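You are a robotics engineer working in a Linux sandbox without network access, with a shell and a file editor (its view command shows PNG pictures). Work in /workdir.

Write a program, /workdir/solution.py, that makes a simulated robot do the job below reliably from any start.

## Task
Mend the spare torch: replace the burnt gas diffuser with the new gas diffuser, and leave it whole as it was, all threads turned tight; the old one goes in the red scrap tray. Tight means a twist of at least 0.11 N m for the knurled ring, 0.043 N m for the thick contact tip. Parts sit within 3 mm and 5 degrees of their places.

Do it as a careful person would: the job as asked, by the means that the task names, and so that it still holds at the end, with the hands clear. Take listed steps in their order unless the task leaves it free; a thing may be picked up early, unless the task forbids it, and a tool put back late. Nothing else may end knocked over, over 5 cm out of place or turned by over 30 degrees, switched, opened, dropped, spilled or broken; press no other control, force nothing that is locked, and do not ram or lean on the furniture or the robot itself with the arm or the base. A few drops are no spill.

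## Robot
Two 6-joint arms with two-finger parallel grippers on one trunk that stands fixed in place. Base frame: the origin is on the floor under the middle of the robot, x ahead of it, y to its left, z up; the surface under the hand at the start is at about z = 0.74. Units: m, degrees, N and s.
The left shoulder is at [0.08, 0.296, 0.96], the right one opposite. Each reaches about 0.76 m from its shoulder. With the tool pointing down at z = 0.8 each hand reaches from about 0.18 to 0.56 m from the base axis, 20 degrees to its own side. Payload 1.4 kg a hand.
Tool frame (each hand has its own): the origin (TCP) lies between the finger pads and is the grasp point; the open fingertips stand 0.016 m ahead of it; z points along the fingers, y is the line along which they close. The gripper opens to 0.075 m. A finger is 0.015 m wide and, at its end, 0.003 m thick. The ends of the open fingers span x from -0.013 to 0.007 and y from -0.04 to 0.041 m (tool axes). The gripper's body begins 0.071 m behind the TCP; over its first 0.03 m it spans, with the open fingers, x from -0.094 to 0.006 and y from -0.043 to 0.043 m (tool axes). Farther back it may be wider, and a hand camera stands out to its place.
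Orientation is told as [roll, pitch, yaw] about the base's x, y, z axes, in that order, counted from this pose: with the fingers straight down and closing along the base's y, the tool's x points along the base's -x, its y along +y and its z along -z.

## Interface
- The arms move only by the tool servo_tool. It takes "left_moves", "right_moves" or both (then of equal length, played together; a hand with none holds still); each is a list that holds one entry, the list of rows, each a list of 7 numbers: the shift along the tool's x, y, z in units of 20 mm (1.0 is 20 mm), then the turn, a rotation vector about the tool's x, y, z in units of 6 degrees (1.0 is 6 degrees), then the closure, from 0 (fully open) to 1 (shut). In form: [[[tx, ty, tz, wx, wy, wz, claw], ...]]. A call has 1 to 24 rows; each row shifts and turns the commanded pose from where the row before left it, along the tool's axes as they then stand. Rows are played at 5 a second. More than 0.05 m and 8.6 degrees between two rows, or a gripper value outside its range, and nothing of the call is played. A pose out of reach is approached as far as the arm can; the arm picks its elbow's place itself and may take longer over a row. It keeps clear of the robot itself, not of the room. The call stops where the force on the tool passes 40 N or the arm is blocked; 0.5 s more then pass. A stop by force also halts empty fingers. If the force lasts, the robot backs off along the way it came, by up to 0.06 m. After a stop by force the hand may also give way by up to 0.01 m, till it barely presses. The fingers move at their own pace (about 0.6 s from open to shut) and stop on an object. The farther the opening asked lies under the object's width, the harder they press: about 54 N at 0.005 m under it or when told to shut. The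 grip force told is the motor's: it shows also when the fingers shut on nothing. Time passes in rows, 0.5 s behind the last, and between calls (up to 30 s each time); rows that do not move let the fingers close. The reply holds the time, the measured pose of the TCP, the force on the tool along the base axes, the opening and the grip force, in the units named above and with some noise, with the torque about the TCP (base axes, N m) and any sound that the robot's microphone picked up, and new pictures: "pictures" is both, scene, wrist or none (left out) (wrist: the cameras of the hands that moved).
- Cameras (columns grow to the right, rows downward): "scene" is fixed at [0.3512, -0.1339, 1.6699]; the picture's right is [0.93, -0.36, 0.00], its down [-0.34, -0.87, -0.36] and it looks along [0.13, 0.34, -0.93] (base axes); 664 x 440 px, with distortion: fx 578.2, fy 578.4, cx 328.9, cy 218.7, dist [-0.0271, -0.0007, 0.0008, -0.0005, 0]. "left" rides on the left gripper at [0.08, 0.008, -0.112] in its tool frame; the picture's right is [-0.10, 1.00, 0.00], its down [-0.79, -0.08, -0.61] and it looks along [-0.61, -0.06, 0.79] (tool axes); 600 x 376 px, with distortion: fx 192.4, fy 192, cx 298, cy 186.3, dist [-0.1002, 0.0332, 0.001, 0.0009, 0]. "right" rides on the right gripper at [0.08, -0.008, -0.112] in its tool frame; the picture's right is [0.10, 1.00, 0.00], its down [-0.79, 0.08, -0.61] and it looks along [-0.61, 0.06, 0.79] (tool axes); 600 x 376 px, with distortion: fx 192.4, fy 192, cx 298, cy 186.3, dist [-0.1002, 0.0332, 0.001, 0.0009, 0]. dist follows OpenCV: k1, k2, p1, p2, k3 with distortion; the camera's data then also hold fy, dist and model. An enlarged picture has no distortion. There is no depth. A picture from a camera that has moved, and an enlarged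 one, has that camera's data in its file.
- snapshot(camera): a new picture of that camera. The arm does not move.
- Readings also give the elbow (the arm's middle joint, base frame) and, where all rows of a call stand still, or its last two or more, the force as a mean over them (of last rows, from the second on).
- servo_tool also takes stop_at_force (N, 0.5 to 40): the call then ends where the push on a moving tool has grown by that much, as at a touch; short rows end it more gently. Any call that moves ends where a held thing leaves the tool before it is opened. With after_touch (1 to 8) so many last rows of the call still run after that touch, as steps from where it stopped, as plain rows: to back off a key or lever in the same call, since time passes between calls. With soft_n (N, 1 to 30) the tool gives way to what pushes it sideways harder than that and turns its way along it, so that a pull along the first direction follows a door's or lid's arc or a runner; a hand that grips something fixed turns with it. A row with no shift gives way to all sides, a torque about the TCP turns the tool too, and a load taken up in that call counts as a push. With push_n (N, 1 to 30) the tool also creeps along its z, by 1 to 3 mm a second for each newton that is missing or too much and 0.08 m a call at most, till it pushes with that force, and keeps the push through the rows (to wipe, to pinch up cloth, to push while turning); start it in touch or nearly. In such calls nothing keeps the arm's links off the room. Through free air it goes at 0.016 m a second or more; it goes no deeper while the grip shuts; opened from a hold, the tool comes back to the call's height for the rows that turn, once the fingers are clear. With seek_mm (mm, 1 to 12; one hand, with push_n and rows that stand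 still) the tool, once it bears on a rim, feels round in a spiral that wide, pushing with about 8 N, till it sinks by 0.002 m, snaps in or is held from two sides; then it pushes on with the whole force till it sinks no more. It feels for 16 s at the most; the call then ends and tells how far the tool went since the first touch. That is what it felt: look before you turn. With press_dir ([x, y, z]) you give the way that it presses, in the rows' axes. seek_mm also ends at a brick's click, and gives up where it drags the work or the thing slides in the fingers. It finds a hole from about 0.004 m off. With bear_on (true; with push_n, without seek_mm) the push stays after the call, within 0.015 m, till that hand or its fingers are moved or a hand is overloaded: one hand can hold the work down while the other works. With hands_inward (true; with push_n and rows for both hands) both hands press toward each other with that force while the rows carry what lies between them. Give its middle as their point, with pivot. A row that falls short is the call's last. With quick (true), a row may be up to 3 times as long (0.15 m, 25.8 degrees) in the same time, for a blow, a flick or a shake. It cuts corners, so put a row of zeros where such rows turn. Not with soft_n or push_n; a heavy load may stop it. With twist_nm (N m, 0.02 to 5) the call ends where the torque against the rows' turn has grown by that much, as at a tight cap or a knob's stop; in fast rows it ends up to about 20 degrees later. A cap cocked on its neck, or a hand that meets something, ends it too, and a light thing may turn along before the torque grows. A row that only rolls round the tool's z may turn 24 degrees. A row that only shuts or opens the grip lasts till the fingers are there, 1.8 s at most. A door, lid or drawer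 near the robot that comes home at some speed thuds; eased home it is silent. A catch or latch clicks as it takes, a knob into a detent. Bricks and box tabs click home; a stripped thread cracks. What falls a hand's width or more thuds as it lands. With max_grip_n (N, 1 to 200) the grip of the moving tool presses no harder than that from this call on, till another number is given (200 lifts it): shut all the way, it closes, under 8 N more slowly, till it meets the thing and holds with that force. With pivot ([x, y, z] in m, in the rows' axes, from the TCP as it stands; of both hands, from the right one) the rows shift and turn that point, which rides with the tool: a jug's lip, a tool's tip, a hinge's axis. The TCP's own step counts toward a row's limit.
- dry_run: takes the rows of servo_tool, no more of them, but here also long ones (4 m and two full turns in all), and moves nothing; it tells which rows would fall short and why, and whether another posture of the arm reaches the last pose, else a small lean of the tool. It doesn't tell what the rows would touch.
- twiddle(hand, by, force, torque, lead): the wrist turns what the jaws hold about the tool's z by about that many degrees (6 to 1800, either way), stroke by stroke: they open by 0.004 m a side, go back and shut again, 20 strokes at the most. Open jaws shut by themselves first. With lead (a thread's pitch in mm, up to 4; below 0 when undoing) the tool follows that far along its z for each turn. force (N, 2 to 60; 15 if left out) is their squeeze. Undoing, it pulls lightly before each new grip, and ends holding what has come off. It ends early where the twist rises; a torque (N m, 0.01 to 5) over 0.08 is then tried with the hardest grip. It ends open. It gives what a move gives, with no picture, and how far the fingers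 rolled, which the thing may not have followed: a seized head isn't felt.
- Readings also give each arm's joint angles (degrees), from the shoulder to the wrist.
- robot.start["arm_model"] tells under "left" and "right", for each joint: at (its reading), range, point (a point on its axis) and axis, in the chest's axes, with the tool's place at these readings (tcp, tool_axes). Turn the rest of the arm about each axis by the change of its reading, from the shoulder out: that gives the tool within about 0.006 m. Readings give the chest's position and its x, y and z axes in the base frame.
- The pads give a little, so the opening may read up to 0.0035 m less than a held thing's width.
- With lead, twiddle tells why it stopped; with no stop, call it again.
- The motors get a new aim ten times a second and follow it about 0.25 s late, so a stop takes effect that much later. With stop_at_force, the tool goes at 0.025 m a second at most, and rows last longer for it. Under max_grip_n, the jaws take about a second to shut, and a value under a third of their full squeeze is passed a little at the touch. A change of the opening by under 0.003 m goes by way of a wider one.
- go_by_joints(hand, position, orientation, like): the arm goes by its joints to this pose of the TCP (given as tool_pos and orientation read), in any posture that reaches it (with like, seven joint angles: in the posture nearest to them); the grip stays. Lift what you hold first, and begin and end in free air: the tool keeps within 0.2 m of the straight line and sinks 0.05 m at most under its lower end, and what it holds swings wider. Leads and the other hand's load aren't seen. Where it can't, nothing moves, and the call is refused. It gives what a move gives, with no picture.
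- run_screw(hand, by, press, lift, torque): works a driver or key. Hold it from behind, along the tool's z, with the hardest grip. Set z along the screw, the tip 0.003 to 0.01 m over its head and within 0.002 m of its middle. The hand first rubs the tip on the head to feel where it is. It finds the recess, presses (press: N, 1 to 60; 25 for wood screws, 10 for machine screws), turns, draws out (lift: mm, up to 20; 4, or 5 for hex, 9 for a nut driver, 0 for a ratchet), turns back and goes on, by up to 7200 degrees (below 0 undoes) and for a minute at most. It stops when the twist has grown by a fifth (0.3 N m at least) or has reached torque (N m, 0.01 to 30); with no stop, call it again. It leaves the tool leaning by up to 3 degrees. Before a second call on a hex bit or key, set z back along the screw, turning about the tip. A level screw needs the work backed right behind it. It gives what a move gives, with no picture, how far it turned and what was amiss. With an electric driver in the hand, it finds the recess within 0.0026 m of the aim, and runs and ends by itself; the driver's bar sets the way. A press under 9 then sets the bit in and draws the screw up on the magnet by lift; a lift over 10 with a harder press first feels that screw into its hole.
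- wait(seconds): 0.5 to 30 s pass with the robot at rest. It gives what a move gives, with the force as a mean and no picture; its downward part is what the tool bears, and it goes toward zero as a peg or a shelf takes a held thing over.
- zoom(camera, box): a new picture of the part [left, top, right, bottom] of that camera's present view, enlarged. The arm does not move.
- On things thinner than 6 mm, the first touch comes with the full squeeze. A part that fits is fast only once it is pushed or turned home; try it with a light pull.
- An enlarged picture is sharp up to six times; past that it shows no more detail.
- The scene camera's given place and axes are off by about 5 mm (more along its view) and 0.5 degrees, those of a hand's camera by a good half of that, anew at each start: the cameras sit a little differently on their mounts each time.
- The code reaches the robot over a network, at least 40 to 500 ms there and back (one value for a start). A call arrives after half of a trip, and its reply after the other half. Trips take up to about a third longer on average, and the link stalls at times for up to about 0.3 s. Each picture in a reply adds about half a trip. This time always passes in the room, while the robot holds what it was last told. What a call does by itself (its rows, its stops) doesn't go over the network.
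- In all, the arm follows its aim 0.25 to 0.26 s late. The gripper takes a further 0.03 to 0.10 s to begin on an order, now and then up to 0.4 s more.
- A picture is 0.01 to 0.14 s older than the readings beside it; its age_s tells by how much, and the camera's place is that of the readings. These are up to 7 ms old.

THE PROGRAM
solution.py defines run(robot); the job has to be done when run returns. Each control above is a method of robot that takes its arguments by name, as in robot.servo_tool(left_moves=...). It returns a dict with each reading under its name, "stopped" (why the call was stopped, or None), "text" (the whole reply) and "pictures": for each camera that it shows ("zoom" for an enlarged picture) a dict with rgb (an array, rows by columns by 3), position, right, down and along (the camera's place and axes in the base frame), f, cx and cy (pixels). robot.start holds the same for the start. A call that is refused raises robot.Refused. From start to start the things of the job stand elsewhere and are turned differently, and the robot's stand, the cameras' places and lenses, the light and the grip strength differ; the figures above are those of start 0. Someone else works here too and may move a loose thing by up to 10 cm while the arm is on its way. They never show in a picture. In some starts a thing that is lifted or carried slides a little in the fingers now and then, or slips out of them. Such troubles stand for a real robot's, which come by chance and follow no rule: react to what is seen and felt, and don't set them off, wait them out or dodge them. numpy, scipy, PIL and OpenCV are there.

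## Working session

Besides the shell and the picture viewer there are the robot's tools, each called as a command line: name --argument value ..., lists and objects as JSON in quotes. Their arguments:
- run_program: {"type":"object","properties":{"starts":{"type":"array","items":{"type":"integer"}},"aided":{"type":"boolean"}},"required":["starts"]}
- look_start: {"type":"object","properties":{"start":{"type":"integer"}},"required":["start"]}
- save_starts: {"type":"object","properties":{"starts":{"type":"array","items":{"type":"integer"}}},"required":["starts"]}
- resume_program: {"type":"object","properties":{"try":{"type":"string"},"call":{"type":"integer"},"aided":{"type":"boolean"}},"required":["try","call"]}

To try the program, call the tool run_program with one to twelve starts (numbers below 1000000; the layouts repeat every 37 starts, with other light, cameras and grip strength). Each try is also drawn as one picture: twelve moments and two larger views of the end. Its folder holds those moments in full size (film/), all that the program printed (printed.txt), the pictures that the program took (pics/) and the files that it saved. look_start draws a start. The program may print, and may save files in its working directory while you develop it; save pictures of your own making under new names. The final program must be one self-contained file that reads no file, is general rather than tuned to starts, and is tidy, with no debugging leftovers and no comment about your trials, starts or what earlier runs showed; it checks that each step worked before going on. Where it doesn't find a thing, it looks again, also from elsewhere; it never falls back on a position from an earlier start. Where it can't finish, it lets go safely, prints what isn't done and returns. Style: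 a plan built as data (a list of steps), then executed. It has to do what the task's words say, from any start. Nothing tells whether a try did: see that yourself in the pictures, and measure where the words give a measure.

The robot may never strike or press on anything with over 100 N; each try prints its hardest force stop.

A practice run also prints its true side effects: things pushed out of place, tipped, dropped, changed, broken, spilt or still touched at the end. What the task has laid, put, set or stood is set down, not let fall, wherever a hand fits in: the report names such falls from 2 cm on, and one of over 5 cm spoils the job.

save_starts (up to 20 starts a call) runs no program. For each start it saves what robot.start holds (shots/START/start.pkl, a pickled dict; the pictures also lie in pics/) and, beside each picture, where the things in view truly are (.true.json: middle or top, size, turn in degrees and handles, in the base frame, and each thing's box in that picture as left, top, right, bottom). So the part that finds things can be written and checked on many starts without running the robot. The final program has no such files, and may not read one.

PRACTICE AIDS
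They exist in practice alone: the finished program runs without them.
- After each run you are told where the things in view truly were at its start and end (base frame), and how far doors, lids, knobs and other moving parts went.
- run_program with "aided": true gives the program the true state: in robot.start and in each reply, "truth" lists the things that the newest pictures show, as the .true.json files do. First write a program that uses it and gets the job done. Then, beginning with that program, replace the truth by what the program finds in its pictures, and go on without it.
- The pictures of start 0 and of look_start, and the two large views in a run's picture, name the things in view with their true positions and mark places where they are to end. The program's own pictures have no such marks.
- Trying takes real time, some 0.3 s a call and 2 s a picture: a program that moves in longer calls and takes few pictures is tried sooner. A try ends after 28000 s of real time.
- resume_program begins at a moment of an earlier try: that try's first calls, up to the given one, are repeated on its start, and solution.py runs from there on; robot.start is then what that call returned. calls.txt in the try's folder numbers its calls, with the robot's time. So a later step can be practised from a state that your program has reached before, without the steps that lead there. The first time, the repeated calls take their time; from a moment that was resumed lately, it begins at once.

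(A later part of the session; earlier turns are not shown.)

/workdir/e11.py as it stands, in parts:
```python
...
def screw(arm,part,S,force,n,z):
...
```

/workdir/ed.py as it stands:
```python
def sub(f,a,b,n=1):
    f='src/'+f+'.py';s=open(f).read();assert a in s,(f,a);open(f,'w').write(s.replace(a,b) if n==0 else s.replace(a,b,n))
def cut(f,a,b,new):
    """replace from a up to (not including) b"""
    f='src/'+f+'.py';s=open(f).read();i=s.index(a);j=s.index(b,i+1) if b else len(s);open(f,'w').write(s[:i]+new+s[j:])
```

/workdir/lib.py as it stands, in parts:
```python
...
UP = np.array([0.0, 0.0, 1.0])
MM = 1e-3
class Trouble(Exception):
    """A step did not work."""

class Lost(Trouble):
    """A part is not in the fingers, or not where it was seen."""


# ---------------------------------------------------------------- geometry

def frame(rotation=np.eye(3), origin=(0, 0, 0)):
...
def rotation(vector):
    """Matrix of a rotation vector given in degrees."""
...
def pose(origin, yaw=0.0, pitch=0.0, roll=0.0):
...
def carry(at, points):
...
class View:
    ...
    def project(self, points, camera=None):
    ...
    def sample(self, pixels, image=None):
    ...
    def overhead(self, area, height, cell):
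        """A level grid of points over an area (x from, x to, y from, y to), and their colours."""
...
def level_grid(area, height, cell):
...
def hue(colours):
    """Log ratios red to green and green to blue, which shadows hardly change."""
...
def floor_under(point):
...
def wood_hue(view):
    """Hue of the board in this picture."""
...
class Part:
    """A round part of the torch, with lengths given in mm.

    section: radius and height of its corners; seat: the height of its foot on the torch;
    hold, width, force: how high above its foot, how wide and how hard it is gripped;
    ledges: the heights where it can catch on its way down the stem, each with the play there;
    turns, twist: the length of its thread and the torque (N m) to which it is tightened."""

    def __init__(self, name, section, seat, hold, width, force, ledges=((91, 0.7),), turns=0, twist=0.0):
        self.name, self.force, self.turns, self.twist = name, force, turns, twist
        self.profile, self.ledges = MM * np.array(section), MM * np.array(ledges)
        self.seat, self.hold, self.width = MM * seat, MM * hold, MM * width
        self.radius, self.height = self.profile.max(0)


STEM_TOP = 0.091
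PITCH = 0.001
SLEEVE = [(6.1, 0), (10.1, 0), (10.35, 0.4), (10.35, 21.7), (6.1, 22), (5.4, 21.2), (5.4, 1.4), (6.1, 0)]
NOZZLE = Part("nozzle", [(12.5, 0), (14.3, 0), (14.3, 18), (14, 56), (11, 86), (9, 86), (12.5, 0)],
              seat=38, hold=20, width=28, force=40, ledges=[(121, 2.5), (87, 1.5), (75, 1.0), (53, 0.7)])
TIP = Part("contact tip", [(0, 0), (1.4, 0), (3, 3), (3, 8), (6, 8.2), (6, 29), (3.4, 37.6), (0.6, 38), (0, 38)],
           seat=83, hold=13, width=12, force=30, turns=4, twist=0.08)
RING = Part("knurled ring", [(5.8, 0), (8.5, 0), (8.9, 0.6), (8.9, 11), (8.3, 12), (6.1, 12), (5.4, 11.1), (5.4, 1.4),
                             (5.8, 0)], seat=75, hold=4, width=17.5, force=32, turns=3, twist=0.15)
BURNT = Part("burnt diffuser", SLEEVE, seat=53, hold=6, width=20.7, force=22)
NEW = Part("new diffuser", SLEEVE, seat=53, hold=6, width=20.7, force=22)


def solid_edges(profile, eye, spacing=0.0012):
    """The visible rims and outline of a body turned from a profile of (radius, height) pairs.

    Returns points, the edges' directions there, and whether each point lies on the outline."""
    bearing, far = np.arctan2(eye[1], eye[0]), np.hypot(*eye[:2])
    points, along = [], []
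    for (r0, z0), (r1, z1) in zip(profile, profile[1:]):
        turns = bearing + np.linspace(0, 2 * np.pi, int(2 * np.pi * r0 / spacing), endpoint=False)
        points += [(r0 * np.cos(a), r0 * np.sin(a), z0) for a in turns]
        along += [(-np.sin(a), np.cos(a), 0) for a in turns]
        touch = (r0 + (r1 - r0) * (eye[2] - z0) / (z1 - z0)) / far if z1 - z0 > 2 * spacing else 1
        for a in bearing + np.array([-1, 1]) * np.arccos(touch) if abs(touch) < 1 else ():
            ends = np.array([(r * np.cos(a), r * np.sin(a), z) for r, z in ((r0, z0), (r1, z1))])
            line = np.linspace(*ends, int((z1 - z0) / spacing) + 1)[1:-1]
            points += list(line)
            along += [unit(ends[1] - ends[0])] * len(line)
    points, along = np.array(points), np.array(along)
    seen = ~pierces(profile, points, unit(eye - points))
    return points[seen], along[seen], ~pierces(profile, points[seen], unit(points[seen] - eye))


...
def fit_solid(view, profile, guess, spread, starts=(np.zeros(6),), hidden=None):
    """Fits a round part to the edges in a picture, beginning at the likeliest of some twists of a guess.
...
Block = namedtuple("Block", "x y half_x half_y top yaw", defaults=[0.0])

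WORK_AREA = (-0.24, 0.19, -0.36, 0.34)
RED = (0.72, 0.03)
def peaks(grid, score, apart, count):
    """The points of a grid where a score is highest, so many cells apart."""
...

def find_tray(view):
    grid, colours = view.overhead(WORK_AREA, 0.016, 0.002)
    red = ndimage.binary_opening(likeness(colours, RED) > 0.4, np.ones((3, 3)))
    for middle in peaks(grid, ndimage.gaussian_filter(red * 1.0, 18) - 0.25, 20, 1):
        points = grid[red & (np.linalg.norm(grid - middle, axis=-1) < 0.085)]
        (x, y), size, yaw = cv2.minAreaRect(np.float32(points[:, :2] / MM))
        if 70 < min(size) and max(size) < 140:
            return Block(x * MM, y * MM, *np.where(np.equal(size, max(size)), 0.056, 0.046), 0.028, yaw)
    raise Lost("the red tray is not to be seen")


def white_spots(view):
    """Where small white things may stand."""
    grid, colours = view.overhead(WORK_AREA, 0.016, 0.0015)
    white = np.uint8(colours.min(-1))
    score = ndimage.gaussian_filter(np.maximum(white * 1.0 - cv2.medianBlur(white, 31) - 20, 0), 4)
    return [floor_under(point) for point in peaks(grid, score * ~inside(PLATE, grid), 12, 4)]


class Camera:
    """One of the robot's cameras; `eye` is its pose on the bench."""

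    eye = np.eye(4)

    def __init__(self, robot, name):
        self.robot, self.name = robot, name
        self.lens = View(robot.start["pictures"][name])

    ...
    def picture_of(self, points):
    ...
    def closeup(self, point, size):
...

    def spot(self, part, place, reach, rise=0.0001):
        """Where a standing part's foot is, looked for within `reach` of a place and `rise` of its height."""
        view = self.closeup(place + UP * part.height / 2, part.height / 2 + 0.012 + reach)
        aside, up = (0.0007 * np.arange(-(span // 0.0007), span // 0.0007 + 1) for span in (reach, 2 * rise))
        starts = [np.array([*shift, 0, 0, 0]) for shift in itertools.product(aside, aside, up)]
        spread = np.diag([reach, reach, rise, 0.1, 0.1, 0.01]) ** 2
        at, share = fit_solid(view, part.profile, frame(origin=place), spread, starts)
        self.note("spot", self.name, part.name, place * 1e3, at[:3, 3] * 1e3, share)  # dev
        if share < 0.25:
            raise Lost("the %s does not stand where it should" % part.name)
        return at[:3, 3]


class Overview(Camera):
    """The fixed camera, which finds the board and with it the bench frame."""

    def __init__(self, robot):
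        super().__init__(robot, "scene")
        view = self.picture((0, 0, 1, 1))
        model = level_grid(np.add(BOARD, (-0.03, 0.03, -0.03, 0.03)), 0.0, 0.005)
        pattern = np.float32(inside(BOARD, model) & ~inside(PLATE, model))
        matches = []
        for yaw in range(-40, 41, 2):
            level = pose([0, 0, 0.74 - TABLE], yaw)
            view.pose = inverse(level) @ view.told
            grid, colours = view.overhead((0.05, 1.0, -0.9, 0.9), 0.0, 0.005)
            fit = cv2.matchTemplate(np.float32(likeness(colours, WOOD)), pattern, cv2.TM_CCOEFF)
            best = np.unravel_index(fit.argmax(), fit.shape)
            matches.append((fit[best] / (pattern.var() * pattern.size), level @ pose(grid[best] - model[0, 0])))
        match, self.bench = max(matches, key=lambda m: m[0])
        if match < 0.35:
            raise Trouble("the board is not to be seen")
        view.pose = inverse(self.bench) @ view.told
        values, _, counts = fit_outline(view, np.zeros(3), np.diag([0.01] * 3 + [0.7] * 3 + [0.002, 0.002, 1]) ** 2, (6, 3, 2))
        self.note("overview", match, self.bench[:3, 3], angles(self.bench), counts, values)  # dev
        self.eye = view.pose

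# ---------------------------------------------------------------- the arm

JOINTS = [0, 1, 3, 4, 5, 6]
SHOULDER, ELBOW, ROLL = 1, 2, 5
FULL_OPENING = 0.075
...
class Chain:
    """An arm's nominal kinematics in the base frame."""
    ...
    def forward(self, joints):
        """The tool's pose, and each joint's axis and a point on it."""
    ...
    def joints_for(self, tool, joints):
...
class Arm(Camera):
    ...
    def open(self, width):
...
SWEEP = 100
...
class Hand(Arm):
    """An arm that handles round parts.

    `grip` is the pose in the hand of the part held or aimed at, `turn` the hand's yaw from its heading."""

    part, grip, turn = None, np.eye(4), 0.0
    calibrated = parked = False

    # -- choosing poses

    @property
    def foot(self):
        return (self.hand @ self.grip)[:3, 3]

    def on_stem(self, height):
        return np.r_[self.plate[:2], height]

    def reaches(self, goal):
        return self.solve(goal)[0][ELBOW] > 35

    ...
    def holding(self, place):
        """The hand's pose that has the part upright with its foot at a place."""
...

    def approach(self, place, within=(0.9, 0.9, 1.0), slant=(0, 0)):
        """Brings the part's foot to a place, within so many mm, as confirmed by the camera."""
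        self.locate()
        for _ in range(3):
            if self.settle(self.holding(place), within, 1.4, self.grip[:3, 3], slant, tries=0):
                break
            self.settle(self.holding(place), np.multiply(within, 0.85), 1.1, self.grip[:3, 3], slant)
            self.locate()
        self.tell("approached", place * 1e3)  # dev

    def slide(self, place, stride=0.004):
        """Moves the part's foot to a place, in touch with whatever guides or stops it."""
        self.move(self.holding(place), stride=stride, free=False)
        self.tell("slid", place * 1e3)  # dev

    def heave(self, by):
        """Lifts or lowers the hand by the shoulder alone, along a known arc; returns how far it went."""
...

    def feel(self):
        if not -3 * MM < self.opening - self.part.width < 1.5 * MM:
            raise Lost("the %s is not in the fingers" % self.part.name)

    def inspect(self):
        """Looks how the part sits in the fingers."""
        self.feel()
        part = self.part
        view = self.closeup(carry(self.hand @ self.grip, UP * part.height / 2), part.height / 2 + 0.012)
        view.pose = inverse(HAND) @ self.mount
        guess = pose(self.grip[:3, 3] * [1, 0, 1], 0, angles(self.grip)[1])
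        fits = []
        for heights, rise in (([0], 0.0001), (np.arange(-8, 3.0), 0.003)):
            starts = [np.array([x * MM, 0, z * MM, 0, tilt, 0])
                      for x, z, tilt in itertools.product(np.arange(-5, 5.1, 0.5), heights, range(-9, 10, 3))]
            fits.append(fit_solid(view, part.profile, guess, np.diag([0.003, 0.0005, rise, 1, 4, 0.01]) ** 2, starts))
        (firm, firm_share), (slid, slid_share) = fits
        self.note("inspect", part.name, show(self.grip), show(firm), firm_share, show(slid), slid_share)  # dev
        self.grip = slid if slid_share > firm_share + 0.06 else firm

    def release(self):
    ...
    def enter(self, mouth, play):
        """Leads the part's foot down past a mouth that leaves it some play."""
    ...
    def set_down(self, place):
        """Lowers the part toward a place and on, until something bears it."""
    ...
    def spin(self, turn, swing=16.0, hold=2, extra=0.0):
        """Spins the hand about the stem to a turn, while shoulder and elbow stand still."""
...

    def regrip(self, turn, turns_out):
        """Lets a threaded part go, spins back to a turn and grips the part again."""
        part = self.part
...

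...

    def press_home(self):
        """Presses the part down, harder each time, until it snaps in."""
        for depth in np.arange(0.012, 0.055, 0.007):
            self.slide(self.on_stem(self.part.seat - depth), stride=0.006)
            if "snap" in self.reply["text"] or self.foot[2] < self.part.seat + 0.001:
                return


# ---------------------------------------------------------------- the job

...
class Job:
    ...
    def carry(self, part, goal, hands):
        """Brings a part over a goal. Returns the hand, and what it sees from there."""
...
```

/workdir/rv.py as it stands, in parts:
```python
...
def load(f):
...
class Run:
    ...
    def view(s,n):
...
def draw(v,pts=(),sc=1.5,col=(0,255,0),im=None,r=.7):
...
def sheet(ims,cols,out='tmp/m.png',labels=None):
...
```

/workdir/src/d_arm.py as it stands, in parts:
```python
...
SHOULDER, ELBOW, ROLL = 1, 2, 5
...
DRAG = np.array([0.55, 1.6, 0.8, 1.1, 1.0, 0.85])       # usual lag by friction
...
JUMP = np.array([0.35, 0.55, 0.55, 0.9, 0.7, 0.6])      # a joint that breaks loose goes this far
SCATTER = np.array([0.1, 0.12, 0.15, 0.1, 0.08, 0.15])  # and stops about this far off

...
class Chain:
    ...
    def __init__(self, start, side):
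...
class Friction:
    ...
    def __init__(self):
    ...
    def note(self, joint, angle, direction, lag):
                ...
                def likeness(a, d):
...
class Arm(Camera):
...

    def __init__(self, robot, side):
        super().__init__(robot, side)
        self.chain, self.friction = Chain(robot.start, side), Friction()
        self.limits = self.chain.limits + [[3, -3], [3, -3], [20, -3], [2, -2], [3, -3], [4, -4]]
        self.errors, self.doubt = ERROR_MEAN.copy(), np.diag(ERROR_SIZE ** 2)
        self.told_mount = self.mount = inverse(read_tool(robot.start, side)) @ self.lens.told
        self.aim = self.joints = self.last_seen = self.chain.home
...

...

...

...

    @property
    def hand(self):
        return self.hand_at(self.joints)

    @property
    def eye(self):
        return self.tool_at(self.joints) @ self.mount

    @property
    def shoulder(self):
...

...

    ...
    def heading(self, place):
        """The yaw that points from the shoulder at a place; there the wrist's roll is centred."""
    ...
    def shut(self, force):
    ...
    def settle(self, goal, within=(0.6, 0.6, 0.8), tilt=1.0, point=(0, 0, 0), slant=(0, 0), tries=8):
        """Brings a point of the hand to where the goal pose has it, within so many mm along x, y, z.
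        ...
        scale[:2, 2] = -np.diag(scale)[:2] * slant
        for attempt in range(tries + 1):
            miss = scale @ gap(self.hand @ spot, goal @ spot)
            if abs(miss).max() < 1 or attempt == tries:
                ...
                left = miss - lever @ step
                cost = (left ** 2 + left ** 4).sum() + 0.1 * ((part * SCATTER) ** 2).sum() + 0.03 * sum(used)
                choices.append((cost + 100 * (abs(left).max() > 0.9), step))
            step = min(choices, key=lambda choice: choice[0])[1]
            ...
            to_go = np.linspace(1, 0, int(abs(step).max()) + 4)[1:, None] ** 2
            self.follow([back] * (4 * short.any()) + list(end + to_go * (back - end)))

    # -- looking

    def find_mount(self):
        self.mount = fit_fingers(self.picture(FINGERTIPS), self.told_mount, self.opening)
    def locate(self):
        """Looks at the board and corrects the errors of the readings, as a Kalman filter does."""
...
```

```bash
cd /workdir && python3 build.py lib && cat > aims.py <<'E'
"""reconstruct joint aims of a run: aims(run, side) -> {call: (aim rows, joints before, joints after)}"""
import pickle,glob
from lib import *
def aims(run,side):
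    L=pickle.load(open(glob.glob('runs/%s*'%run)[0]+'/log.pkl','rb'))
    ch=Chain(L[0][2],side);aim=ch.home;at=ch.forward(aim)[0];out={};q=ch.home
    for i,(n,k,r) in enumerate(L):
        if side+'_joint angles' not in r: continue
        q1=np.array(r[side+'_joint angles'])[JOINTS]
        if n=='go_by_joints' and k['hand']==side:
            ro,p,y=k['orientation'];at=pose(k['position'],y,p,ro)@np.diag([-1.,1,-1,1]);aim=ch.joints_for(at,q1)
        elif n=='servo_tool' and side+'_moves' in k:
            A=[aim]
            for row in k[side+'_moves'][0]:
                at=at@frame(rotation(np.array(row[3:6])*6),np.array(row[:3])*.02);aim=ch.joints_for(at,aim);A.append(aim)
            out[i]=(np.array(A),q,q1)
        q=q1
    return out
E
python3 - <<'E'
import sys;sys.path.insert(0,'.')
from aims import *
A=aims('017_start2','left');pickle.dump(A,open('tmp/aims2.pkl','wb'))
for j in (2,1):
  print('joint',j)
  for i in range(182,208):
    if i in A:
        a,q0,q1=A[i];print(i,q0[j],'aim',a[0,j].round(2),'->',a[2,j].round(2),'->',a[-1,j].round(2),'end',q1[j],'lag',(a[-1,j]-q1[j]).round(2))
E
```

```text
joint 2
182 37.4 aim 36.43 -> 39.01 -> 39.28 end 38.5 lag 0.78
184 38.5 aim 39.28 -> 36.91 -> 39.61 end 38.3 lag 1.31
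185 38.3 aim 39.61 -> 38.23 -> 39.74 end 38.7 lag 1.04
186 38.7 aim 39.74 -> 37.08 -> 39.76 end 39.5 lag 0.26
187 39.5 aim 39.76 -> 37.33 -> 39.75 end 39.1 lag 0.65
188 39.1 aim 39.75 -> 38.76 -> 38.76 end 38.9 lag -0.14
189 38.9 aim 38.76 -> 38.67 -> 38.67 end 38.9 lag -0.23
191 38.9 aim 38.67 -> 37.21 -> 39.73 end 38.7 lag 1.03
192 38.7 aim 39.73 -> 37.05 -> 39.84 end 38.6 lag 1.24
193 38.6 aim 39.84 -> 38.5 -> 39.99 end 39.4 lag 0.59
194 39.4 aim 39.99 -> 37.52 -> 39.98 end 39.6 lag 0.38
195 39.6 aim 39.98 -> 37.47 -> 39.9 end 39.8 lag 0.1
196 39.8 aim 39.9 -> 39.27 -> 37.76 end 38.6 lag -0.84
197 38.6 aim 37.76 -> 37.18 -> 39.72 end 38.7 lag 1.02
198 38.7 aim 39.72 -> 38.59 -> 39.92 end 39.1 lag 0.82
200 39.1 aim 39.92 -> 38.9 -> 38.9 end 39.1 lag -0.2
201 39.1 aim 38.9 -> 38.93 -> 38.93 end 39.7 lag -0.77
202 39.7 aim 38.93 -> 39.37 -> 39.37 end 39.7 lag -0.33
203 39.7 aim 39.37 -> 38.0 -> 40.61 end 40.7 lag -0.09
204 40.7 aim 40.61 -> 38.53 -> 40.64 end 41.1 lag -0.46
205 41.1 aim 40.64 -> 40.18 -> 38.92 end 39.1 lag -0.18
206 39.1 aim 38.92 -> 39.15 -> 40.27 end 39.6 lag 0.67
207 39.6 aim 40.27 -> 39.49 -> 40.44 end 40.7 lag -0.26
joint 1
182 60.8 aim 62.33 -> 63.04 -> 63.81 end 62.6 lag 1.21
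184 62.6 aim 63.81 -> 61.94 -> 61.94 end 62.5 lag -0.56
185 62.5 aim 61.94 -> 61.92 -> 61.92 end 62.5 lag -0.58
186 62.5 aim 61.92 -> 61.94 -> 61.94 end 62.4 lag -0.46
187 62.4 aim 61.94 -> 61.84 -> 61.84 end 62.5 lag -0.66
188 62.5 aim 61.84 -> 61.91 -> 61.91 end 62.5 lag -0.59
189 62.5 aim 61.91 -> 61.94 -> 61.94 end 62.5 lag -0.56
191 62.5 aim 61.94 -> 61.93 -> 61.93 end 62.5 lag -0.57
192 62.5 aim 61.93 -> 61.88 -> 61.88 end 62.4 lag -0.52
193 62.4 aim 61.88 -> 61.83 -> 61.83 end 62.4 lag -0.57
194 62.4 aim 61.83 -> 61.82 -> 61.82 end 62.4 lag -0.58
195 62.4 aim 61.82 -> 61.83 -> 61.83 end 62.5 lag -0.67
196 62.5 aim 61.83 -> 61.93 -> 61.93 end 62.5 lag -0.57
197 62.5 aim 61.93 -> 61.93 -> 61.93 end 62.4 lag -0.47
198 62.4 aim 61.93 -> 61.8 -> 61.8 end 62.4 lag -0.6
200 62.4 aim 61.8 -> 59.2 -> 63.82 end 61.9 lag 1.92
201 61.9 aim 63.82 -> 61.31 -> 63.97 end 62.0 lag 1.97
202 62.0 aim 63.97 -> 58.63 -> 63.84 end 62.0 lag 1.84
203 62.0 aim 63.84 -> 61.5 -> 61.5 end 61.8 lag -0.3
204 61.8 aim 61.5 -> 61.41 -> 61.41 end 61.8 lag -0.39
205 61.8 aim 61.41 -> 61.43 -> 61.43 end 62.0 lag -0.57
206 62.0 aim 61.43 -> 61.64 -> 61.64 end 61.9 lag -0.26
207 61.9 aim 61.64 -> 61.53 -> 61.53 end 61.9 lag -0.37
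```

```bash
cd /workdir && ls runs/017_start0/film; grep " spot " runs/017_start*/dbg.txt | cut -c1-150 | awk '{print $1,$2,$5,$6,$7,$NF}' | sed 's/runs.017_//; s/.dbg.txt//' | tr '\n' ';' ; cat > tmp/c1.py <<'E'
import sys,re;sys.path.insert(0,'.')
from rv import *
P={p.name:p for p in (NOZZLE,TIP,RING,BURNT,NEW)}
ims=[];lab=[]
for s in (0,2,6):
    R=Run('017_start%d'%s)
    for l in open(R.dir+'/dbg.txt'):
        m=re.match(r'#\d+ p(\d+) \S+ spot (\w+) ([a-z ]+) \[(.*?)\] \[(.*?)\] (\S+)',l)
        if not m: continue
        n=int(m[1]);part=P[m[3]];at=np.array(m[5].split(),float)*1e-3;v=R.view(n)
        pts=at+np.array([(x*part.radius,y*part.radius,z*part.height) for x in(-.5,0,.5) for y in(-.5,0,.5) for z in(.3,.45,.6,.75)])
        c=v.sample(v.project(pts)[None])[0]
        w=wood_hue(R.view(n-1)) if m[2]!='scene' else wood_hue(R.view(2))
        print(s,n,m[2],part.name,m[6],np.median(c,0).round(),np.median(hue(c),0),'wood',w)
        ims.append(draw(v,v.project(pts),sc=.4));lab.append('%d p%d %s'%(s,n,m[6]))
sheet(ims,7,labels=lab)
E
python3 tmp/c1.py | sort -k4,5
```

```text
00_0s.png
01_36s.png
02_82s.png
03_122s.png
04_173s.png
05_249s.png
06_383s.png
07_530s.png
08_687s.png
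09_806s.png
10_941s.png
11_1099s.png
start0:#5 p3 scene new diffuser 0.934;start0:#22 p9 left nozzle [-0.25 0.718;start0:#48 p18 left nozzle [-110.61 0.709;start0:#55 p20 left contact tip 0.741;start0:#165 p43 left contact tip 0.555;start0:#171 p45 left knurled ring 0.488;start0:#232 p60 left knurled ring 0.558;start0:#238 p62 left burnt diffuser 0.67;start0:#266 p72 left new diffuser 0.562;start0:#303 p85 left new diffuser 0.686;start0:#309 p87 left knurled ring 0.579;start0:#472 p109 left knurled ring 0.594;start0:#478 p111 left contact tip 0.75;start0:#652 p132 left contact tip 0.806;start0:#658 p134 left nozzle [-113.97 0.786;start0:#724 p157 left nozzle [-0.8 0.712;start2:#5 p3 scene new diffuser 0.832;start2:#22 p9 left nozzle [-0.29 0.671;start2:#52 p18 left nozzle [-114.75 0.726;start2:#58 p20 left contact tip 0.748;start2:#175 p46 left contact tip 0.736;start2:#181 p48 left knurled ring 0.453;start2:#276 p68 left knurled ring 0.582;start2:#282 p70 left burnt diffuser 0.649;start2:#310 p79 left burnt diffuser 0.659;start2:#329 p85 right burnt diffuser 0;start6:#5 p3 scene new diffuser 0.825;start6:#22 p9 left nozzle [-0.22 0.709;start6:#54 p18 left nozzle [-110.04 0.781;start6:#60 p20 left contact tip 0.778;start6:#201 p47 left contact tip 0.682;start6:#207 p49 left knurled ring 0.582;start6:#280 p67 left knurled ring 0.612;start6:#286 p69 left burnt diffuser 0.742;start6:#317 p79 left new diffuser 0.784;start6:#350 p91 left new diffuser 0.746;start6:#356 p93 left knurled ring 0.64;start6:#519 p114 left knurled ring 0.756;start6:#525 p116 left contact tip 0.806;start6:#696 p136 left contact tip 0.759;start6:#702 p138 left nozzle [-110. 0.821;start6:#762 p159 left nozzle [-0.89 0.635;0 62 left burnt diffuser 0.67 [72. 52. 42.] [0.27 0.17] wood [0.19 0.33]
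2 70 left burnt diffuser 0.649 [65. 50. 42.] [0.23 0.14] wood [0.14 0.25]
2 79 left burnt diffuser 0.659 [49. 40. 38.] [0.16 0.04] wood [0.11 0.24]
2 85 right burnt diffuser 0 [59. 69. 84.] [-0.14 -0.17] wood [0.14 0.29]
6 69 left burnt diffuser 0.742 [47. 37. 34.] [0.2  0.07] wood [0.15 0.26]
0 111 left contact tip 0.75 [97. 57. 41.] [0.51 0.26] wood [0.19 0.33]
0 132 left contact tip 0.806 [79. 48. 36.] [0.44 0.22] wood [0.18 0.33]
0 20 left contact tip 0.741 [115.  56.  35.] [0.64 0.41] wood [0.18 0.33]
0 43 left contact tip 0.555 [91. 52. 36.] [0.54 0.29] wood [0.19 0.33]
2 20 left contact tip 0.748 [115.  60.  39.] [0.58 0.38] wood [0.12 0.24]
2 46 left contact tip 0.736 [89. 50. 36.] [0.54 0.26] wood [0.14 0.25]
6 116 left contact tip 0.806 [89. 51. 37.] [0.53 0.25] wood [0.16 0.27]
6 136 left contact tip 0.759 [97. 55. 41.] [0.51 0.23] wood [0.14 0.26]
6 20 left contact tip 0.778 [130.  66.  41.] [0.59 0.42] wood [0.14 0.26]
6 47 left contact tip 0.682 [92. 52. 39.] [0.53 0.24] wood [0.16 0.27]
0 109 left knurled ring 0.594 [90. 68. 38.] [0.25 0.49] wood [0.19 0.33]
0 45 left knurled ring 0.488 [79. 59. 34.] [0.26 0.48] wood [0.17 0.33]
0 60 left knurled ring 0.558 [78. 66. 41.] [0.18 0.4 ] wood [0.18 0.32]
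0 87 left knurled ring 0.579 [79. 68. 43.] [0.18 0.38] wood [0.18 0.32]
2 48 left knurled ring 0.453 [96. 72. 36.] [0.25 0.6 ] wood [0.12 0.25]
2 68 left knurled ring 0.582 [68. 65. 40.] [0.13 0.37] wood [0.14 0.25]
6 114 left knurled ring 0.756 [116.  89.  44.] [0.24 0.62] wood [0.14 0.26]
6 49 left knurled ring 0.582 [119.  92.  43.] [0.24 0.64] wood [0.14 0.26]
6 67 left knurled ring 0.612 [78. 72. 44.] [0.13 0.38] wood [0.15 0.26]
6 93 left knurled ring 0.64 [86. 75. 45.] [0.14 0.42] wood [0.15 0.26]
0 3 scene new diffuser 0.934 [219. 219. 206.] [0.   0.06] wood [0.14 0.34]
0 72 left new diffuser 0.562 [118. 111. 100.] [0.06 0.1 ] wood [0.18 0.33]
0 85 left new diffuser 0.686 [133. 127. 118.] [0.04 0.06] wood [0.19 0.33]
2 3 scene new diffuser 0.832 [201. 196. 189.] [0.03 0.04] wood [0.15 0.28]
6 3 scene new diffuser 0.825 [183. 183. 184.] [-0.   -0.01] wood [0.13 0.25]
6 79 left new diffuser 0.784 [101. 100. 103.] [0.01 0.  ] wood [0.14 0.26]
6 91 left new diffuser 0.746 [114. 109. 108.] [0.03 0.01] wood [0.15 0.26]
6 159 left nozzle 0.635 [83. 53. 42.] [0.41 0.18] wood [0.15 0.26]
2 9 left nozzle 0.671 [75. 46. 36.] [0.46 0.21] wood [0.14 0.25]
0 18 left nozzle 0.709 [86. 56. 44.] [0.39 0.21] wood [0.18 0.32]
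6 9 left nozzle 0.709 [81. 51. 41.] [0.43 0.19] wood [0.15 0.27]
0 157 left nozzle 0.712 [80. 50. 38.] [0.42 0.22] wood [0.18 0.33]
0 9 left nozzle 0.718 [86. 53. 39.] [0.45 0.24] wood [0.19 0.33]
2 18 left nozzle 0.726 [68. 44. 36.] [0.36 0.16] wood [0.14 0.25]
6 18 left nozzle 0.781 [76. 51. 43.] [0.34 0.14] wood [0.15 0.26]
0 134 left nozzle 0.786 [76. 48. 38.] [0.39 0.2 ] wood [0.18 0.32]
6 138 left nozzle 0.821 [70. 47. 39.] [0.35 0.14] wood [0.15 0.26]
```

View /workdir/tmp/m.png

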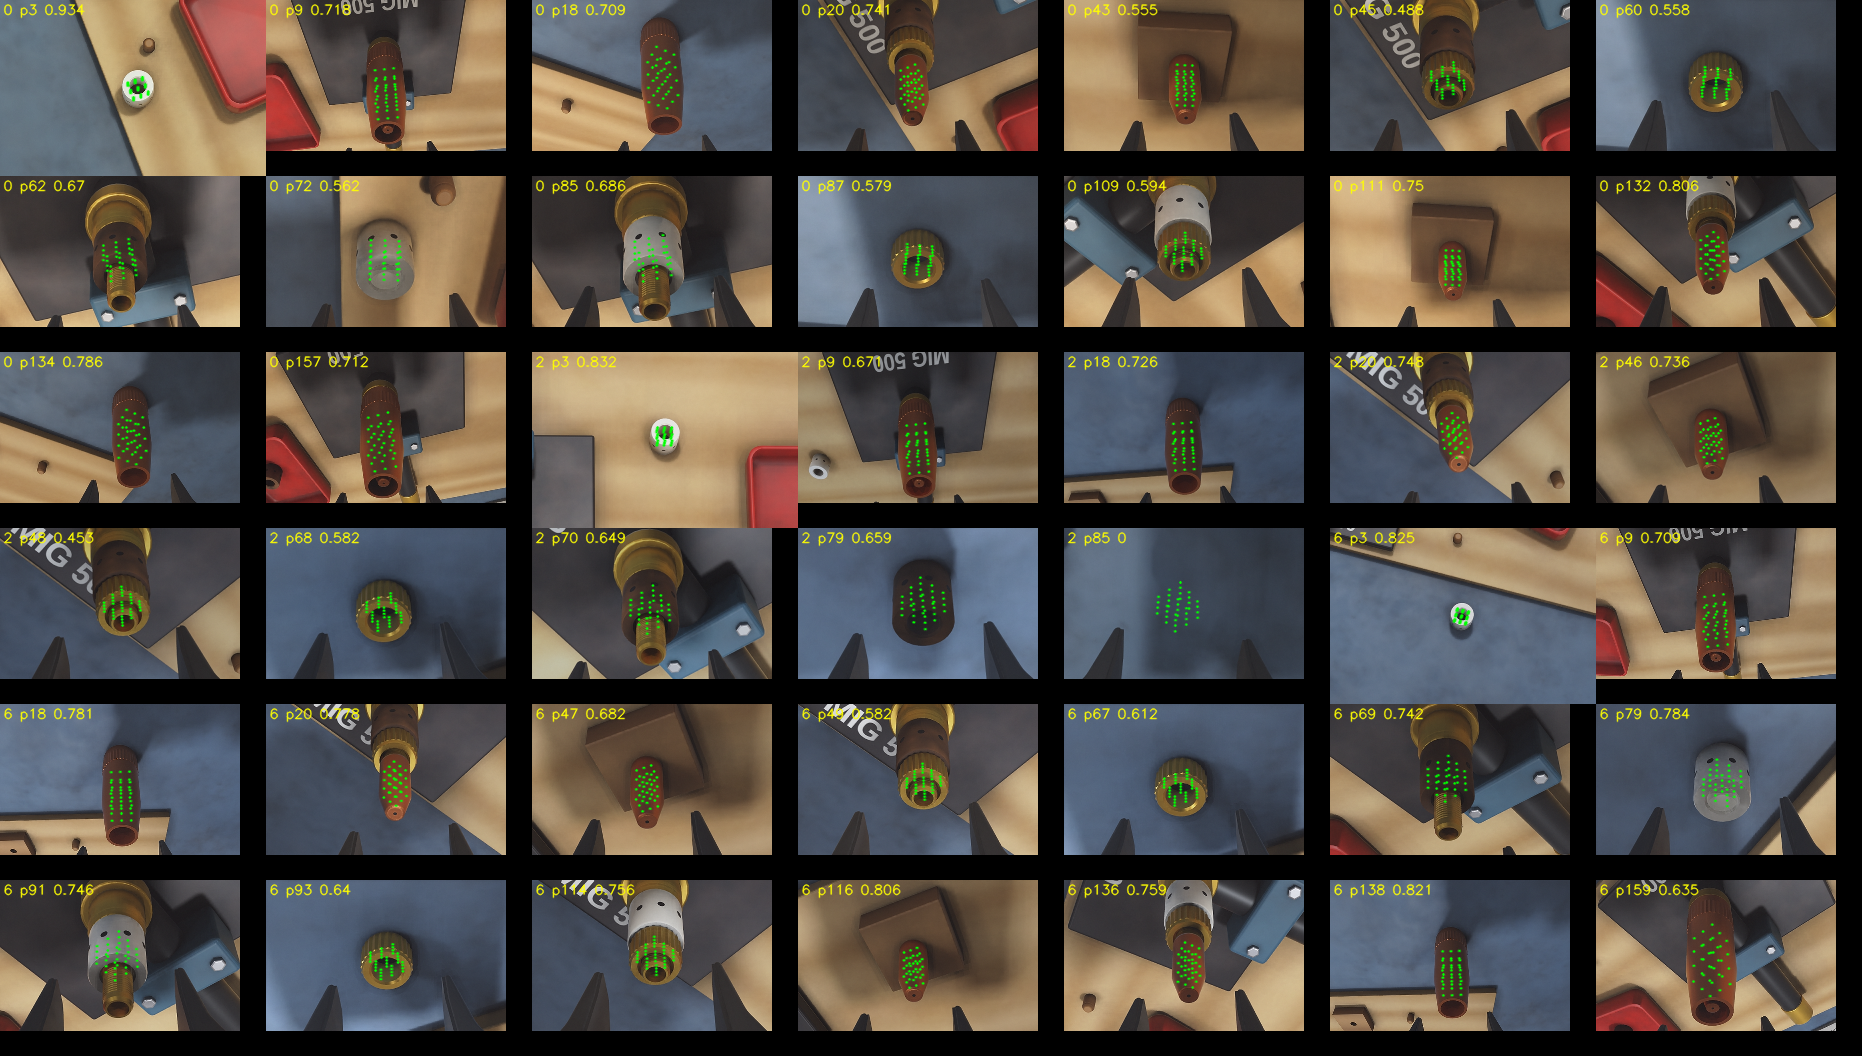

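```bash
cd /workdir && cp -r src src_017 && python3 - <<'E'
from ed import *
# ---- parts: colours
sub('c_parts','''    section: radius and height of its corners; seat: the height of its foot on the torch;
''','''    section: radius and height of its corners; tint: its hue; seat: the height of its foot on the torch;
''')
sub('c_parts','''    def __init__(self, name, section, seat, hold, width, force, ledges=((91, 0.7),), turns=0, twist=0.0):
        self.name, self.force, self.turns, self.twist = name, force, turns, twist
''','''    def __init__(self, name, section, tint, seat, hold, width, force, ledges=((91, 0.7),), turns=0, twist=0.0):
        self.name, self.tint, self.force, self.turns, self.twist = name, tint, force, turns, twist
''')
cut('c_parts','NOZZLE = Part(','def solid_edges','''NOZZLE = Part("nozzle", [(12.5, 0), (14.3, 0), (14.3, 18), (14, 56), (11, 86), (9, 86), (12.5, 0)],
              tint=(0.42, 0.2), seat=38, hold=20, width=28, force=40,
              ledges=[(121, 2.5), (87, 1.5), (75, 1.0), (53, 0.7)])
TIP = Part("contact tip", [(0, 0), (1.4, 0), (3, 3), (3, 8), (6, 8.2), (6, 29), (3.4, 37.6), (0.6, 38), (0, 38)],
           tint=(0.55, 0.3), seat=83, hold=13, width=12, force=30, turns=4, twist=0.085)
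RING = Part("knurled ring", [(5.8, 0), (8.5, 0), (8.9, 0.6), (8.9, 11), (8.3, 12), (6.1, 12), (5.4, 11.1), (5.4, 1.4),
                             (5.8, 0)], tint=(0.2, 0.5), seat=75, hold=4.5, width=17.5, force=42, turns=3, twist=0.165)
BURNT = Part("burnt diffuser", SLEEVE, tint=(0.22, 0.12), seat=53, hold=6, width=20.7, force=22)
NEW = Part("new diffuser", SLEEVE, tint=(0.02, 0.03), seat=53, hold=6, width=20.7, force=22)


''')
sub('c_parts','WORK_AREA = (-0.24, 0.19, -0.36, 0.34)','WORK_AREA = (-0.27, 0.2, -0.4, 0.4)')
cut('c_parts','def find_tray','class Camera','''def find_tray(view):
    """The red tray as a block, if the picture shows it."""
    grid, colours = view.overhead(WORK_AREA, 0.016, 0.002)
    red = ndimage.binary_opening(likeness(colours, RED) > 0.4, np.ones((3, 3)))
    for middle in peaks(grid, ndimage.gaussian_filter(red * 1.0, 18) - 0.25, 20, 1):
        points = grid[red & (np.linalg.norm(grid - middle, axis=-1) < 0.085)]
        (x, y), size, yaw = cv2.minAreaRect(np.float32(points[:, :2] / MM))
        if 70 < min(size) and max(size) < 140:
            return Block(x * MM, y * MM, *np.where(np.equal(size, max(size)), 0.056, 0.046), 0.028, yaw)
    return None


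def likely_places(view, part, before=None):
    """Where patches of a part's colour stand out from what is around them, or from an earlier view."""
    grid, colours = view.overhead(WORK_AREA, part.height / 2, 0.0015)
    if before is None or part is NEW:
        paleness = np.uint8(colours.min(-1))
        odd = (paleness * 1.0 - cv2.medianBlur(paleness, 61)) * (1 if part is NEW else -1)
    else:
        odd = abs(colours - before.overhead(WORK_AREA, part.height / 2, 0.0015)[1]).max(-1)
    score = np.maximum(odd - 15, 0) * likeness(colours, part.tint) * colours.any(-1)
    return [floor_under(point) for point in peaks(grid, ndimage.gaussian_filter(score, part.radius / 0.002) - 1, 12, 5)]


''')
cut('c_parts','    def spot(self','class Overview','''    def spot(self, part, place, reach, rise=0.0001, least=0.3):
        """Where a standing part's foot is, if it shows within `reach` of a place and `rise` of its height."""
        view = self.closeup(place + UP * part.height / 2, part.height / 2 + 0.012 + reach)
        aside, up = (0.0007 * np.arange(-(span // 0.0007), span // 0.0007 + 1) for span in (reach, 2 * rise))
        starts = [np.array([*shift, 0, 0, 0]) for shift in itertools.product(aside, aside, up)]
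        spread = np.diag([reach, reach, rise, 0.1, 0.1, 0.01]) ** 2
        at, share = fit_solid(view, part.profile, frame(origin=place), spread, starts)
        body = level_grid(part.radius * np.array([-0.6, 0.6, -0.6, 0.6]), part.height / 2, 0.3 * part.radius)
        colour = np.median(view.sample(view.project(carry(at, body))), (0, 1))
        white = colour.min() > max(65, 0.82 * colour[0])
        self.note("spot", self.name, part.name, place * 1e3, at[:3, 3] * 1e3, share, colour)  # dev
        return at[:3, 3] if share > least and white == (part is NEW) else None


''')
sub('c_parts','''        self.eye = view.pose
''','''        self.eye = view.pose
        self.first_view = self.whole_view()

    def whole_view(self):
        return self.picture_of(level_grid(WORK_AREA, 0.0, 0.01))
''')
# ---- arm: adaptive scatter, growing tolerance
sub('d_arm','SCATTER = np.array([0.1, 0.12, 0.15, 0.1, 0.08, 0.15])  # and stops about this far off','SCATTER = np.array([0.1, 0.16, 0.2, 0.1, 0.08, 0.15])   # and stops at least this far off')
sub('d_arm','''        for attempt in range(tries + 1):
            miss = scale''','''        scatter = SCATTER
        for attempt in range(tries + 1):
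            miss = scale''')
sub('d_arm','0.1 * ((part * SCATTER) ** 2).sum() + 0.03 * sum(used)\n                choices.append((cost + 100 * (abs(left).max() > 0.9), step))','0.2 * ((part * scatter) ** 2).sum() + 0.03 * sum(used)\n                choices.append((cost + 100 * (abs(left).max() > 0.9), step))')
sub('d_arm','''list(end + to_go * (back - end)))
''','''list(end + to_go * (back - end)))
            self.note("settle", miss, step, self.joints - end)  # dev
            scatter = np.maximum(scatter, 0.7 * abs(self.joints - end))
            scale *= 0.96
''')
# ---- hand
sub('e_hand','''    part, grip, turn = None, np.eye(4), 0.0
    calibrated = parked = False
''','''    def __init__(self, robot, side):
        super().__init__(robot, side)
        self.part, self.grip, self.turn = None, np.eye(4), 0.0
        self.turns_out = {RING: 0.0, TIP: 0.0}
        self.calibrated = self.parked = False
''')
sub('e_hand','''`turn` the hand's yaw from its heading."""''','''`turn` the hand's yaw from its heading,
    `turns_out` how far it has turned the threaded parts from their seats."""''')
cut('e_hand','    def approach(','    def slide','''    def approach(self, place, within=(1.3, 1.3, 1.5), slant=(0, 0)):
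        """Brings the part's foot to a place, within about so many mm, as confirmed by the camera."""
        for leeway in (1.0, 1.15, 1.4, 1.7, 2.0, 2.5):
            self.locate()
            if self.settle(self.holding(place), np.multiply(within, leeway), 1.5 * leeway, self.grip[:3, 3], slant, 0):
                self.tell("approached", leeway, place * 1e3)  # dev
                return
            self.settle(self.holding(place), np.multiply(within, 0.85 * leeway), 1.2 * leeway, self.grip[:3, 3], slant)
        raise Trouble("the %s hand does not come to rest in its place" % self.name)

''')
sub('d_arm','tries=8','tries=6')
cut('e_hand','    def feel(self)','    def inspect','''    @property
    def holds(self):
        return self.part is not None and self.claw == 1 and -3.5 * MM < self.opening - self.part.width < 1.5 * MM

    def feel(self):
        if not self.holds:
            raise Trouble("the %s is not in the fingers" % self.part.name)

''')
cut('e_hand','    def regrip(','    def press_home','''    def screw(self, turn, swing, hold=2, extra=0.0):
        """Spins a threaded part with the hand, and counts its turns."""
        self.turns_out[self.part] += (turn - self.turn) / 360
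        self.spin(turn, swing, hold, extra)

    def regrip(self, turn):
        """Lets a threaded part go, spins back to a turn and grips the part again."""
        part = self.part
        self.release()
        self.grip = pose(-part.hold * UP)
        self.spin(turn)
        self.approach(self.on_torch(part), (2.0, 2.0, 1.5))
        self.shut(part.force)
        self.part = part
        self.feel()

    def comes_off(self):
        """Pulls lightly at the part, and tells whether it came up."""
        risen = 0.0
        for pull in (0.008, 0.011, 0.014):
            risen += self.heave(pull)
            if risen > 0.003 or np.linalg.norm(self.reply[self.name + "_contact_force"]) > 4:
                break
        self.feel()
        return risen > 0.003

    def unscrew(self):
        part = self.part
        for _ in range(14):
            self.screw(SWEEP, swing=16)
            if self.turns_out[part] > part.turns - 0.5 and self.comes_off():
                return
            self.regrip(-SWEEP)
        raise Trouble("the %s does not come off its thread" % part.name)

    def start_thread(self):
        """Turns the part into its thread under a light push from the shoulder."""
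        part = self.part
        for _ in range(3):
            self.turns_out[part] = part.turns
            self.screw(-SWEEP, swing=10, extra=np.eye(6)[SHOULDER] * (DRAG[SHOULDER] + 0.6))
            if not self.comes_off():
                return
            self.spin(SWEEP)
            self.enter(self.on_stem(STEM_TOP), part.ledges[-1, 1])
            self.set_down(self.on_stem(part.seat + PITCH * part.turns))
        raise Trouble("the %s does not take its thread" % part.name)

    def tighten(self):
        """Screws the part in, in short steps, until the wrist feels its twist on top of the running torque.

        Returns whether that came at the thread's end, as it should."""
        part, torques = self.part, [0.055] * 12
        while self.turns_out[part] > -2:
            if self.turn <= -SWEEP:
                self.regrip(SWEEP)
            early = self.turns_out[part] > 0.5
            rising = np.mean(torques[-2:]) - np.median(torques) > 0.03 or max(torques[-8:]) - np.median(torques) > 0.09
            self.screw(max(self.turn - (4 if rising else 25 if early else 10), -SWEEP - 4), swing=9, hold=0)
            torques.append(self.reply[self.name + "_ft_torque"][2])
            if np.mean(torques[-2:]) - np.median(torques) >= max(part.twist, 0.16 * early):
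                self.note("tight", self.turns_out[part], np.median(torques), torques[-8:])  # dev
                return self.turns_out[part] < 0.8
        return False

''')
cut('e_hand','    def press_home',None,'''    def press_home(self):
        """Presses the part down, harder each time, until it snaps in."""
        for depth in np.arange(0.012, 0.06, 0.007):
            if "snap" in self.reply["text"]:
                return
            self.slide(self.on_stem(self.part.seat - depth), stride=0.006)
        if self.comes_off():
            raise Trouble("the %s does not snap in" % self.part.name)
''')
sub('e_hand','''    def reaches(self''','''    def on_torch(self, part):
        return self.on_stem(part.seat + PITCH * np.clip(self.turns_out.get(part, 0), 0, part.turns))

    def reaches(self''')
sub('a_base','''

class Lost(Trouble):
    """A part is not in the fingers, or not where it was seen."""
''','')
E
sed -n '/STEP 12 /,$p' runs/017_start0/dbg.txt | grep -v " locate " | cut -c1-170 | tail -16;  sed -n '/STEP 12 /,$p' runs/017_start6/dbg.txt | grep -v " locate " | cut -c1-170 | tail -12; grep -h '!!' runs/017_start*/dbg.txt | cut -d' ' -f4- | sort | uniq -c
```

```text
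#693 p145 1049s slid [-0.65 0.41 93. ] [-1.7 0.5 114.9 -10.1 -8.2 -0.1] foot [-1.92 0.63 94.61] [0.3 -0.5 0.3] -0.01 28.4 33.2
#697 p147 1054s approached [0.36 0.13 91. ] [0.7 -0.2 112.3 -10.2 -8.5 -0.1] foot [0.63 -0.12 92.01] [-1.4 -0.2 -0.4] -0.03 28.4 33
#698 p147 1057s heaved -12 -11.9 [-2.2 -0.1 100.4 -10.3 -6.8 0.1] foot [-2.94 0.14 80.17] [-1.6 0.5 -1.1] 0 28.4 32.4
#704 p151 1063s approached [0.36 0.08 79. ] [0.1 -0.4 99.1 -10.2 -8.2 -0.2] foot [-0.1 -0.29 78.85] [-0.5 0. -1.8] -0.05 28.4 32.1
#705 p151 1065s heaved -10.9 -10.9 [-1.4 -0.3 88.2 -10.3 -7. -0. ] foot [-2.06 -0.14 67.95] [-1. 0.6 -0.5] 0.03 28.4 32.4
#707 p152 1067s slid [-0.84 0.5 59. ] [-1.5 0.3 79.9 -10.2 -7.7 -0. ] foot [-1.9 0.43 59.68] [3. -0.8 -1.4] -0.01 28.4 32.9
#714 p154 1080s approached [0.51 0.14 57. ] [0.8 -0.2 77.3 -10.4 -8. -0.2] foot [0.52 -0.16 57.04] [0. 0. -1.6] 0.05 28.4 32.8
#715 p154 1082s heaved -11 -7.89 [-1. -0.3 69.4 -10.5 -7.1 0.1] foot [-1.53 -0.12 49.16] [-1.2 0.4 0.6] -0.02 28.4 32.6
#717 p155 1085s slid [-0.84 0.54 40. ] [-0.7 1.2 63.8 -10.2 -7.8 0.1] foot [-1.06 1.4 43.54] [1.4 -0.2 5.1] 0.01 28.4 32.6
#718 p155 1087s slid [-0.84 0.54 37.54] [-0.5 1.1 63.1 -10.2 -8. 0.1] foot [-0.75 1.3 42.89] [0.5 0. 8.6] 0.03 28.4 32.9
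#719 p155 1089s !! servo_tool None ['heard: snap']
#719 p155 1089s slid [-0.84 0.54 26. ] [-0.5 2. 58.8 -10.1 -8.4 0. ] foot [-0.68 2.08 38.55] [-1.4 0.7 9.8] 0.02 28.4 32.2
#724 p157 1094s spot left nozzle [-0.8 0.61 38. ] [-1.19 0.87 38.68] 0.712
#724 p157 1094s CHECKPOINT s13 call 725
#724 p157 1094s STEP 13 stand_clear None
#727 p157 1099s cpu 23.8
#750 p156 1137s approached [0.23 0.32 57. ] [0.6 -0.3 77. -32.4 -8.1 0.1] foot [0.11 0.03 56.35] [-1.6 0.5 -1. ] -0.06 28.1 34.1
#751 p156 1139s heaved -10.4 -7.73 [-0.9 0.3 69.3 -32.5 -7.3 0.1] foot [-1.67 0.78 48.63] [-1.8 1. 1. ] 0 28.1 33.6
#753 p157 1141s slid [-1. 0.88 40. ] [-0.7 0.1 64.5 -32.7 -7.9 0.2] foot [-1.25 0.48 43.85] [2.4 -1.1 4.2] 0.06 28.1 34.1
#754 p157 1143s slid [-1. 0.88 37.85] [-0.2 1.3 64.7 -32.7 -8.2 0.2] foot [-0.67 1.57 43.99] [1.8 -1.5 5.3] 0.04 28.1 33.9
#755 p157 1145s slid [-1. 0.88 26. ] [-0.8 0.3 62.2 -32.8 -8.4 0.3] foot [-1.16 0.62 41.54] [-1. 1. 10.9] 0.06 28.1 34.3
#756 p157 1148s slid [-1. 0.88 19. ] [-0.4 0.5 59.8 -32.9 -8.6 0.3] foot [-0.67 0.72 39.1 ] [-1.7 1.4 10.2] 0.07 28.1 34.8
#757 p157 1150s !! servo_tool None ['heard: snap']
#757 p157 1150s slid [-1. 0.88 12. ] [-0.2 -0.3 56.7 -33. -8.9 0.3] foot [-0.4 -0.06 36.03] [-2.5 2.2 12.6] -0.02 28.1 34
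#762 p159 1155s spot left nozzle [-0.89 0.89 38. ] [-0.75 1.24 38.29] 0.635
#762 p159 1155s CHECKPOINT s13 call 763
#762 p159 1155s STEP 13 stand_clear None
#765 p159 1160s cpu 25.8
      3 !! servo_tool None ['heard: pop']
      2 !! servo_tool None ['heard: snap']
```

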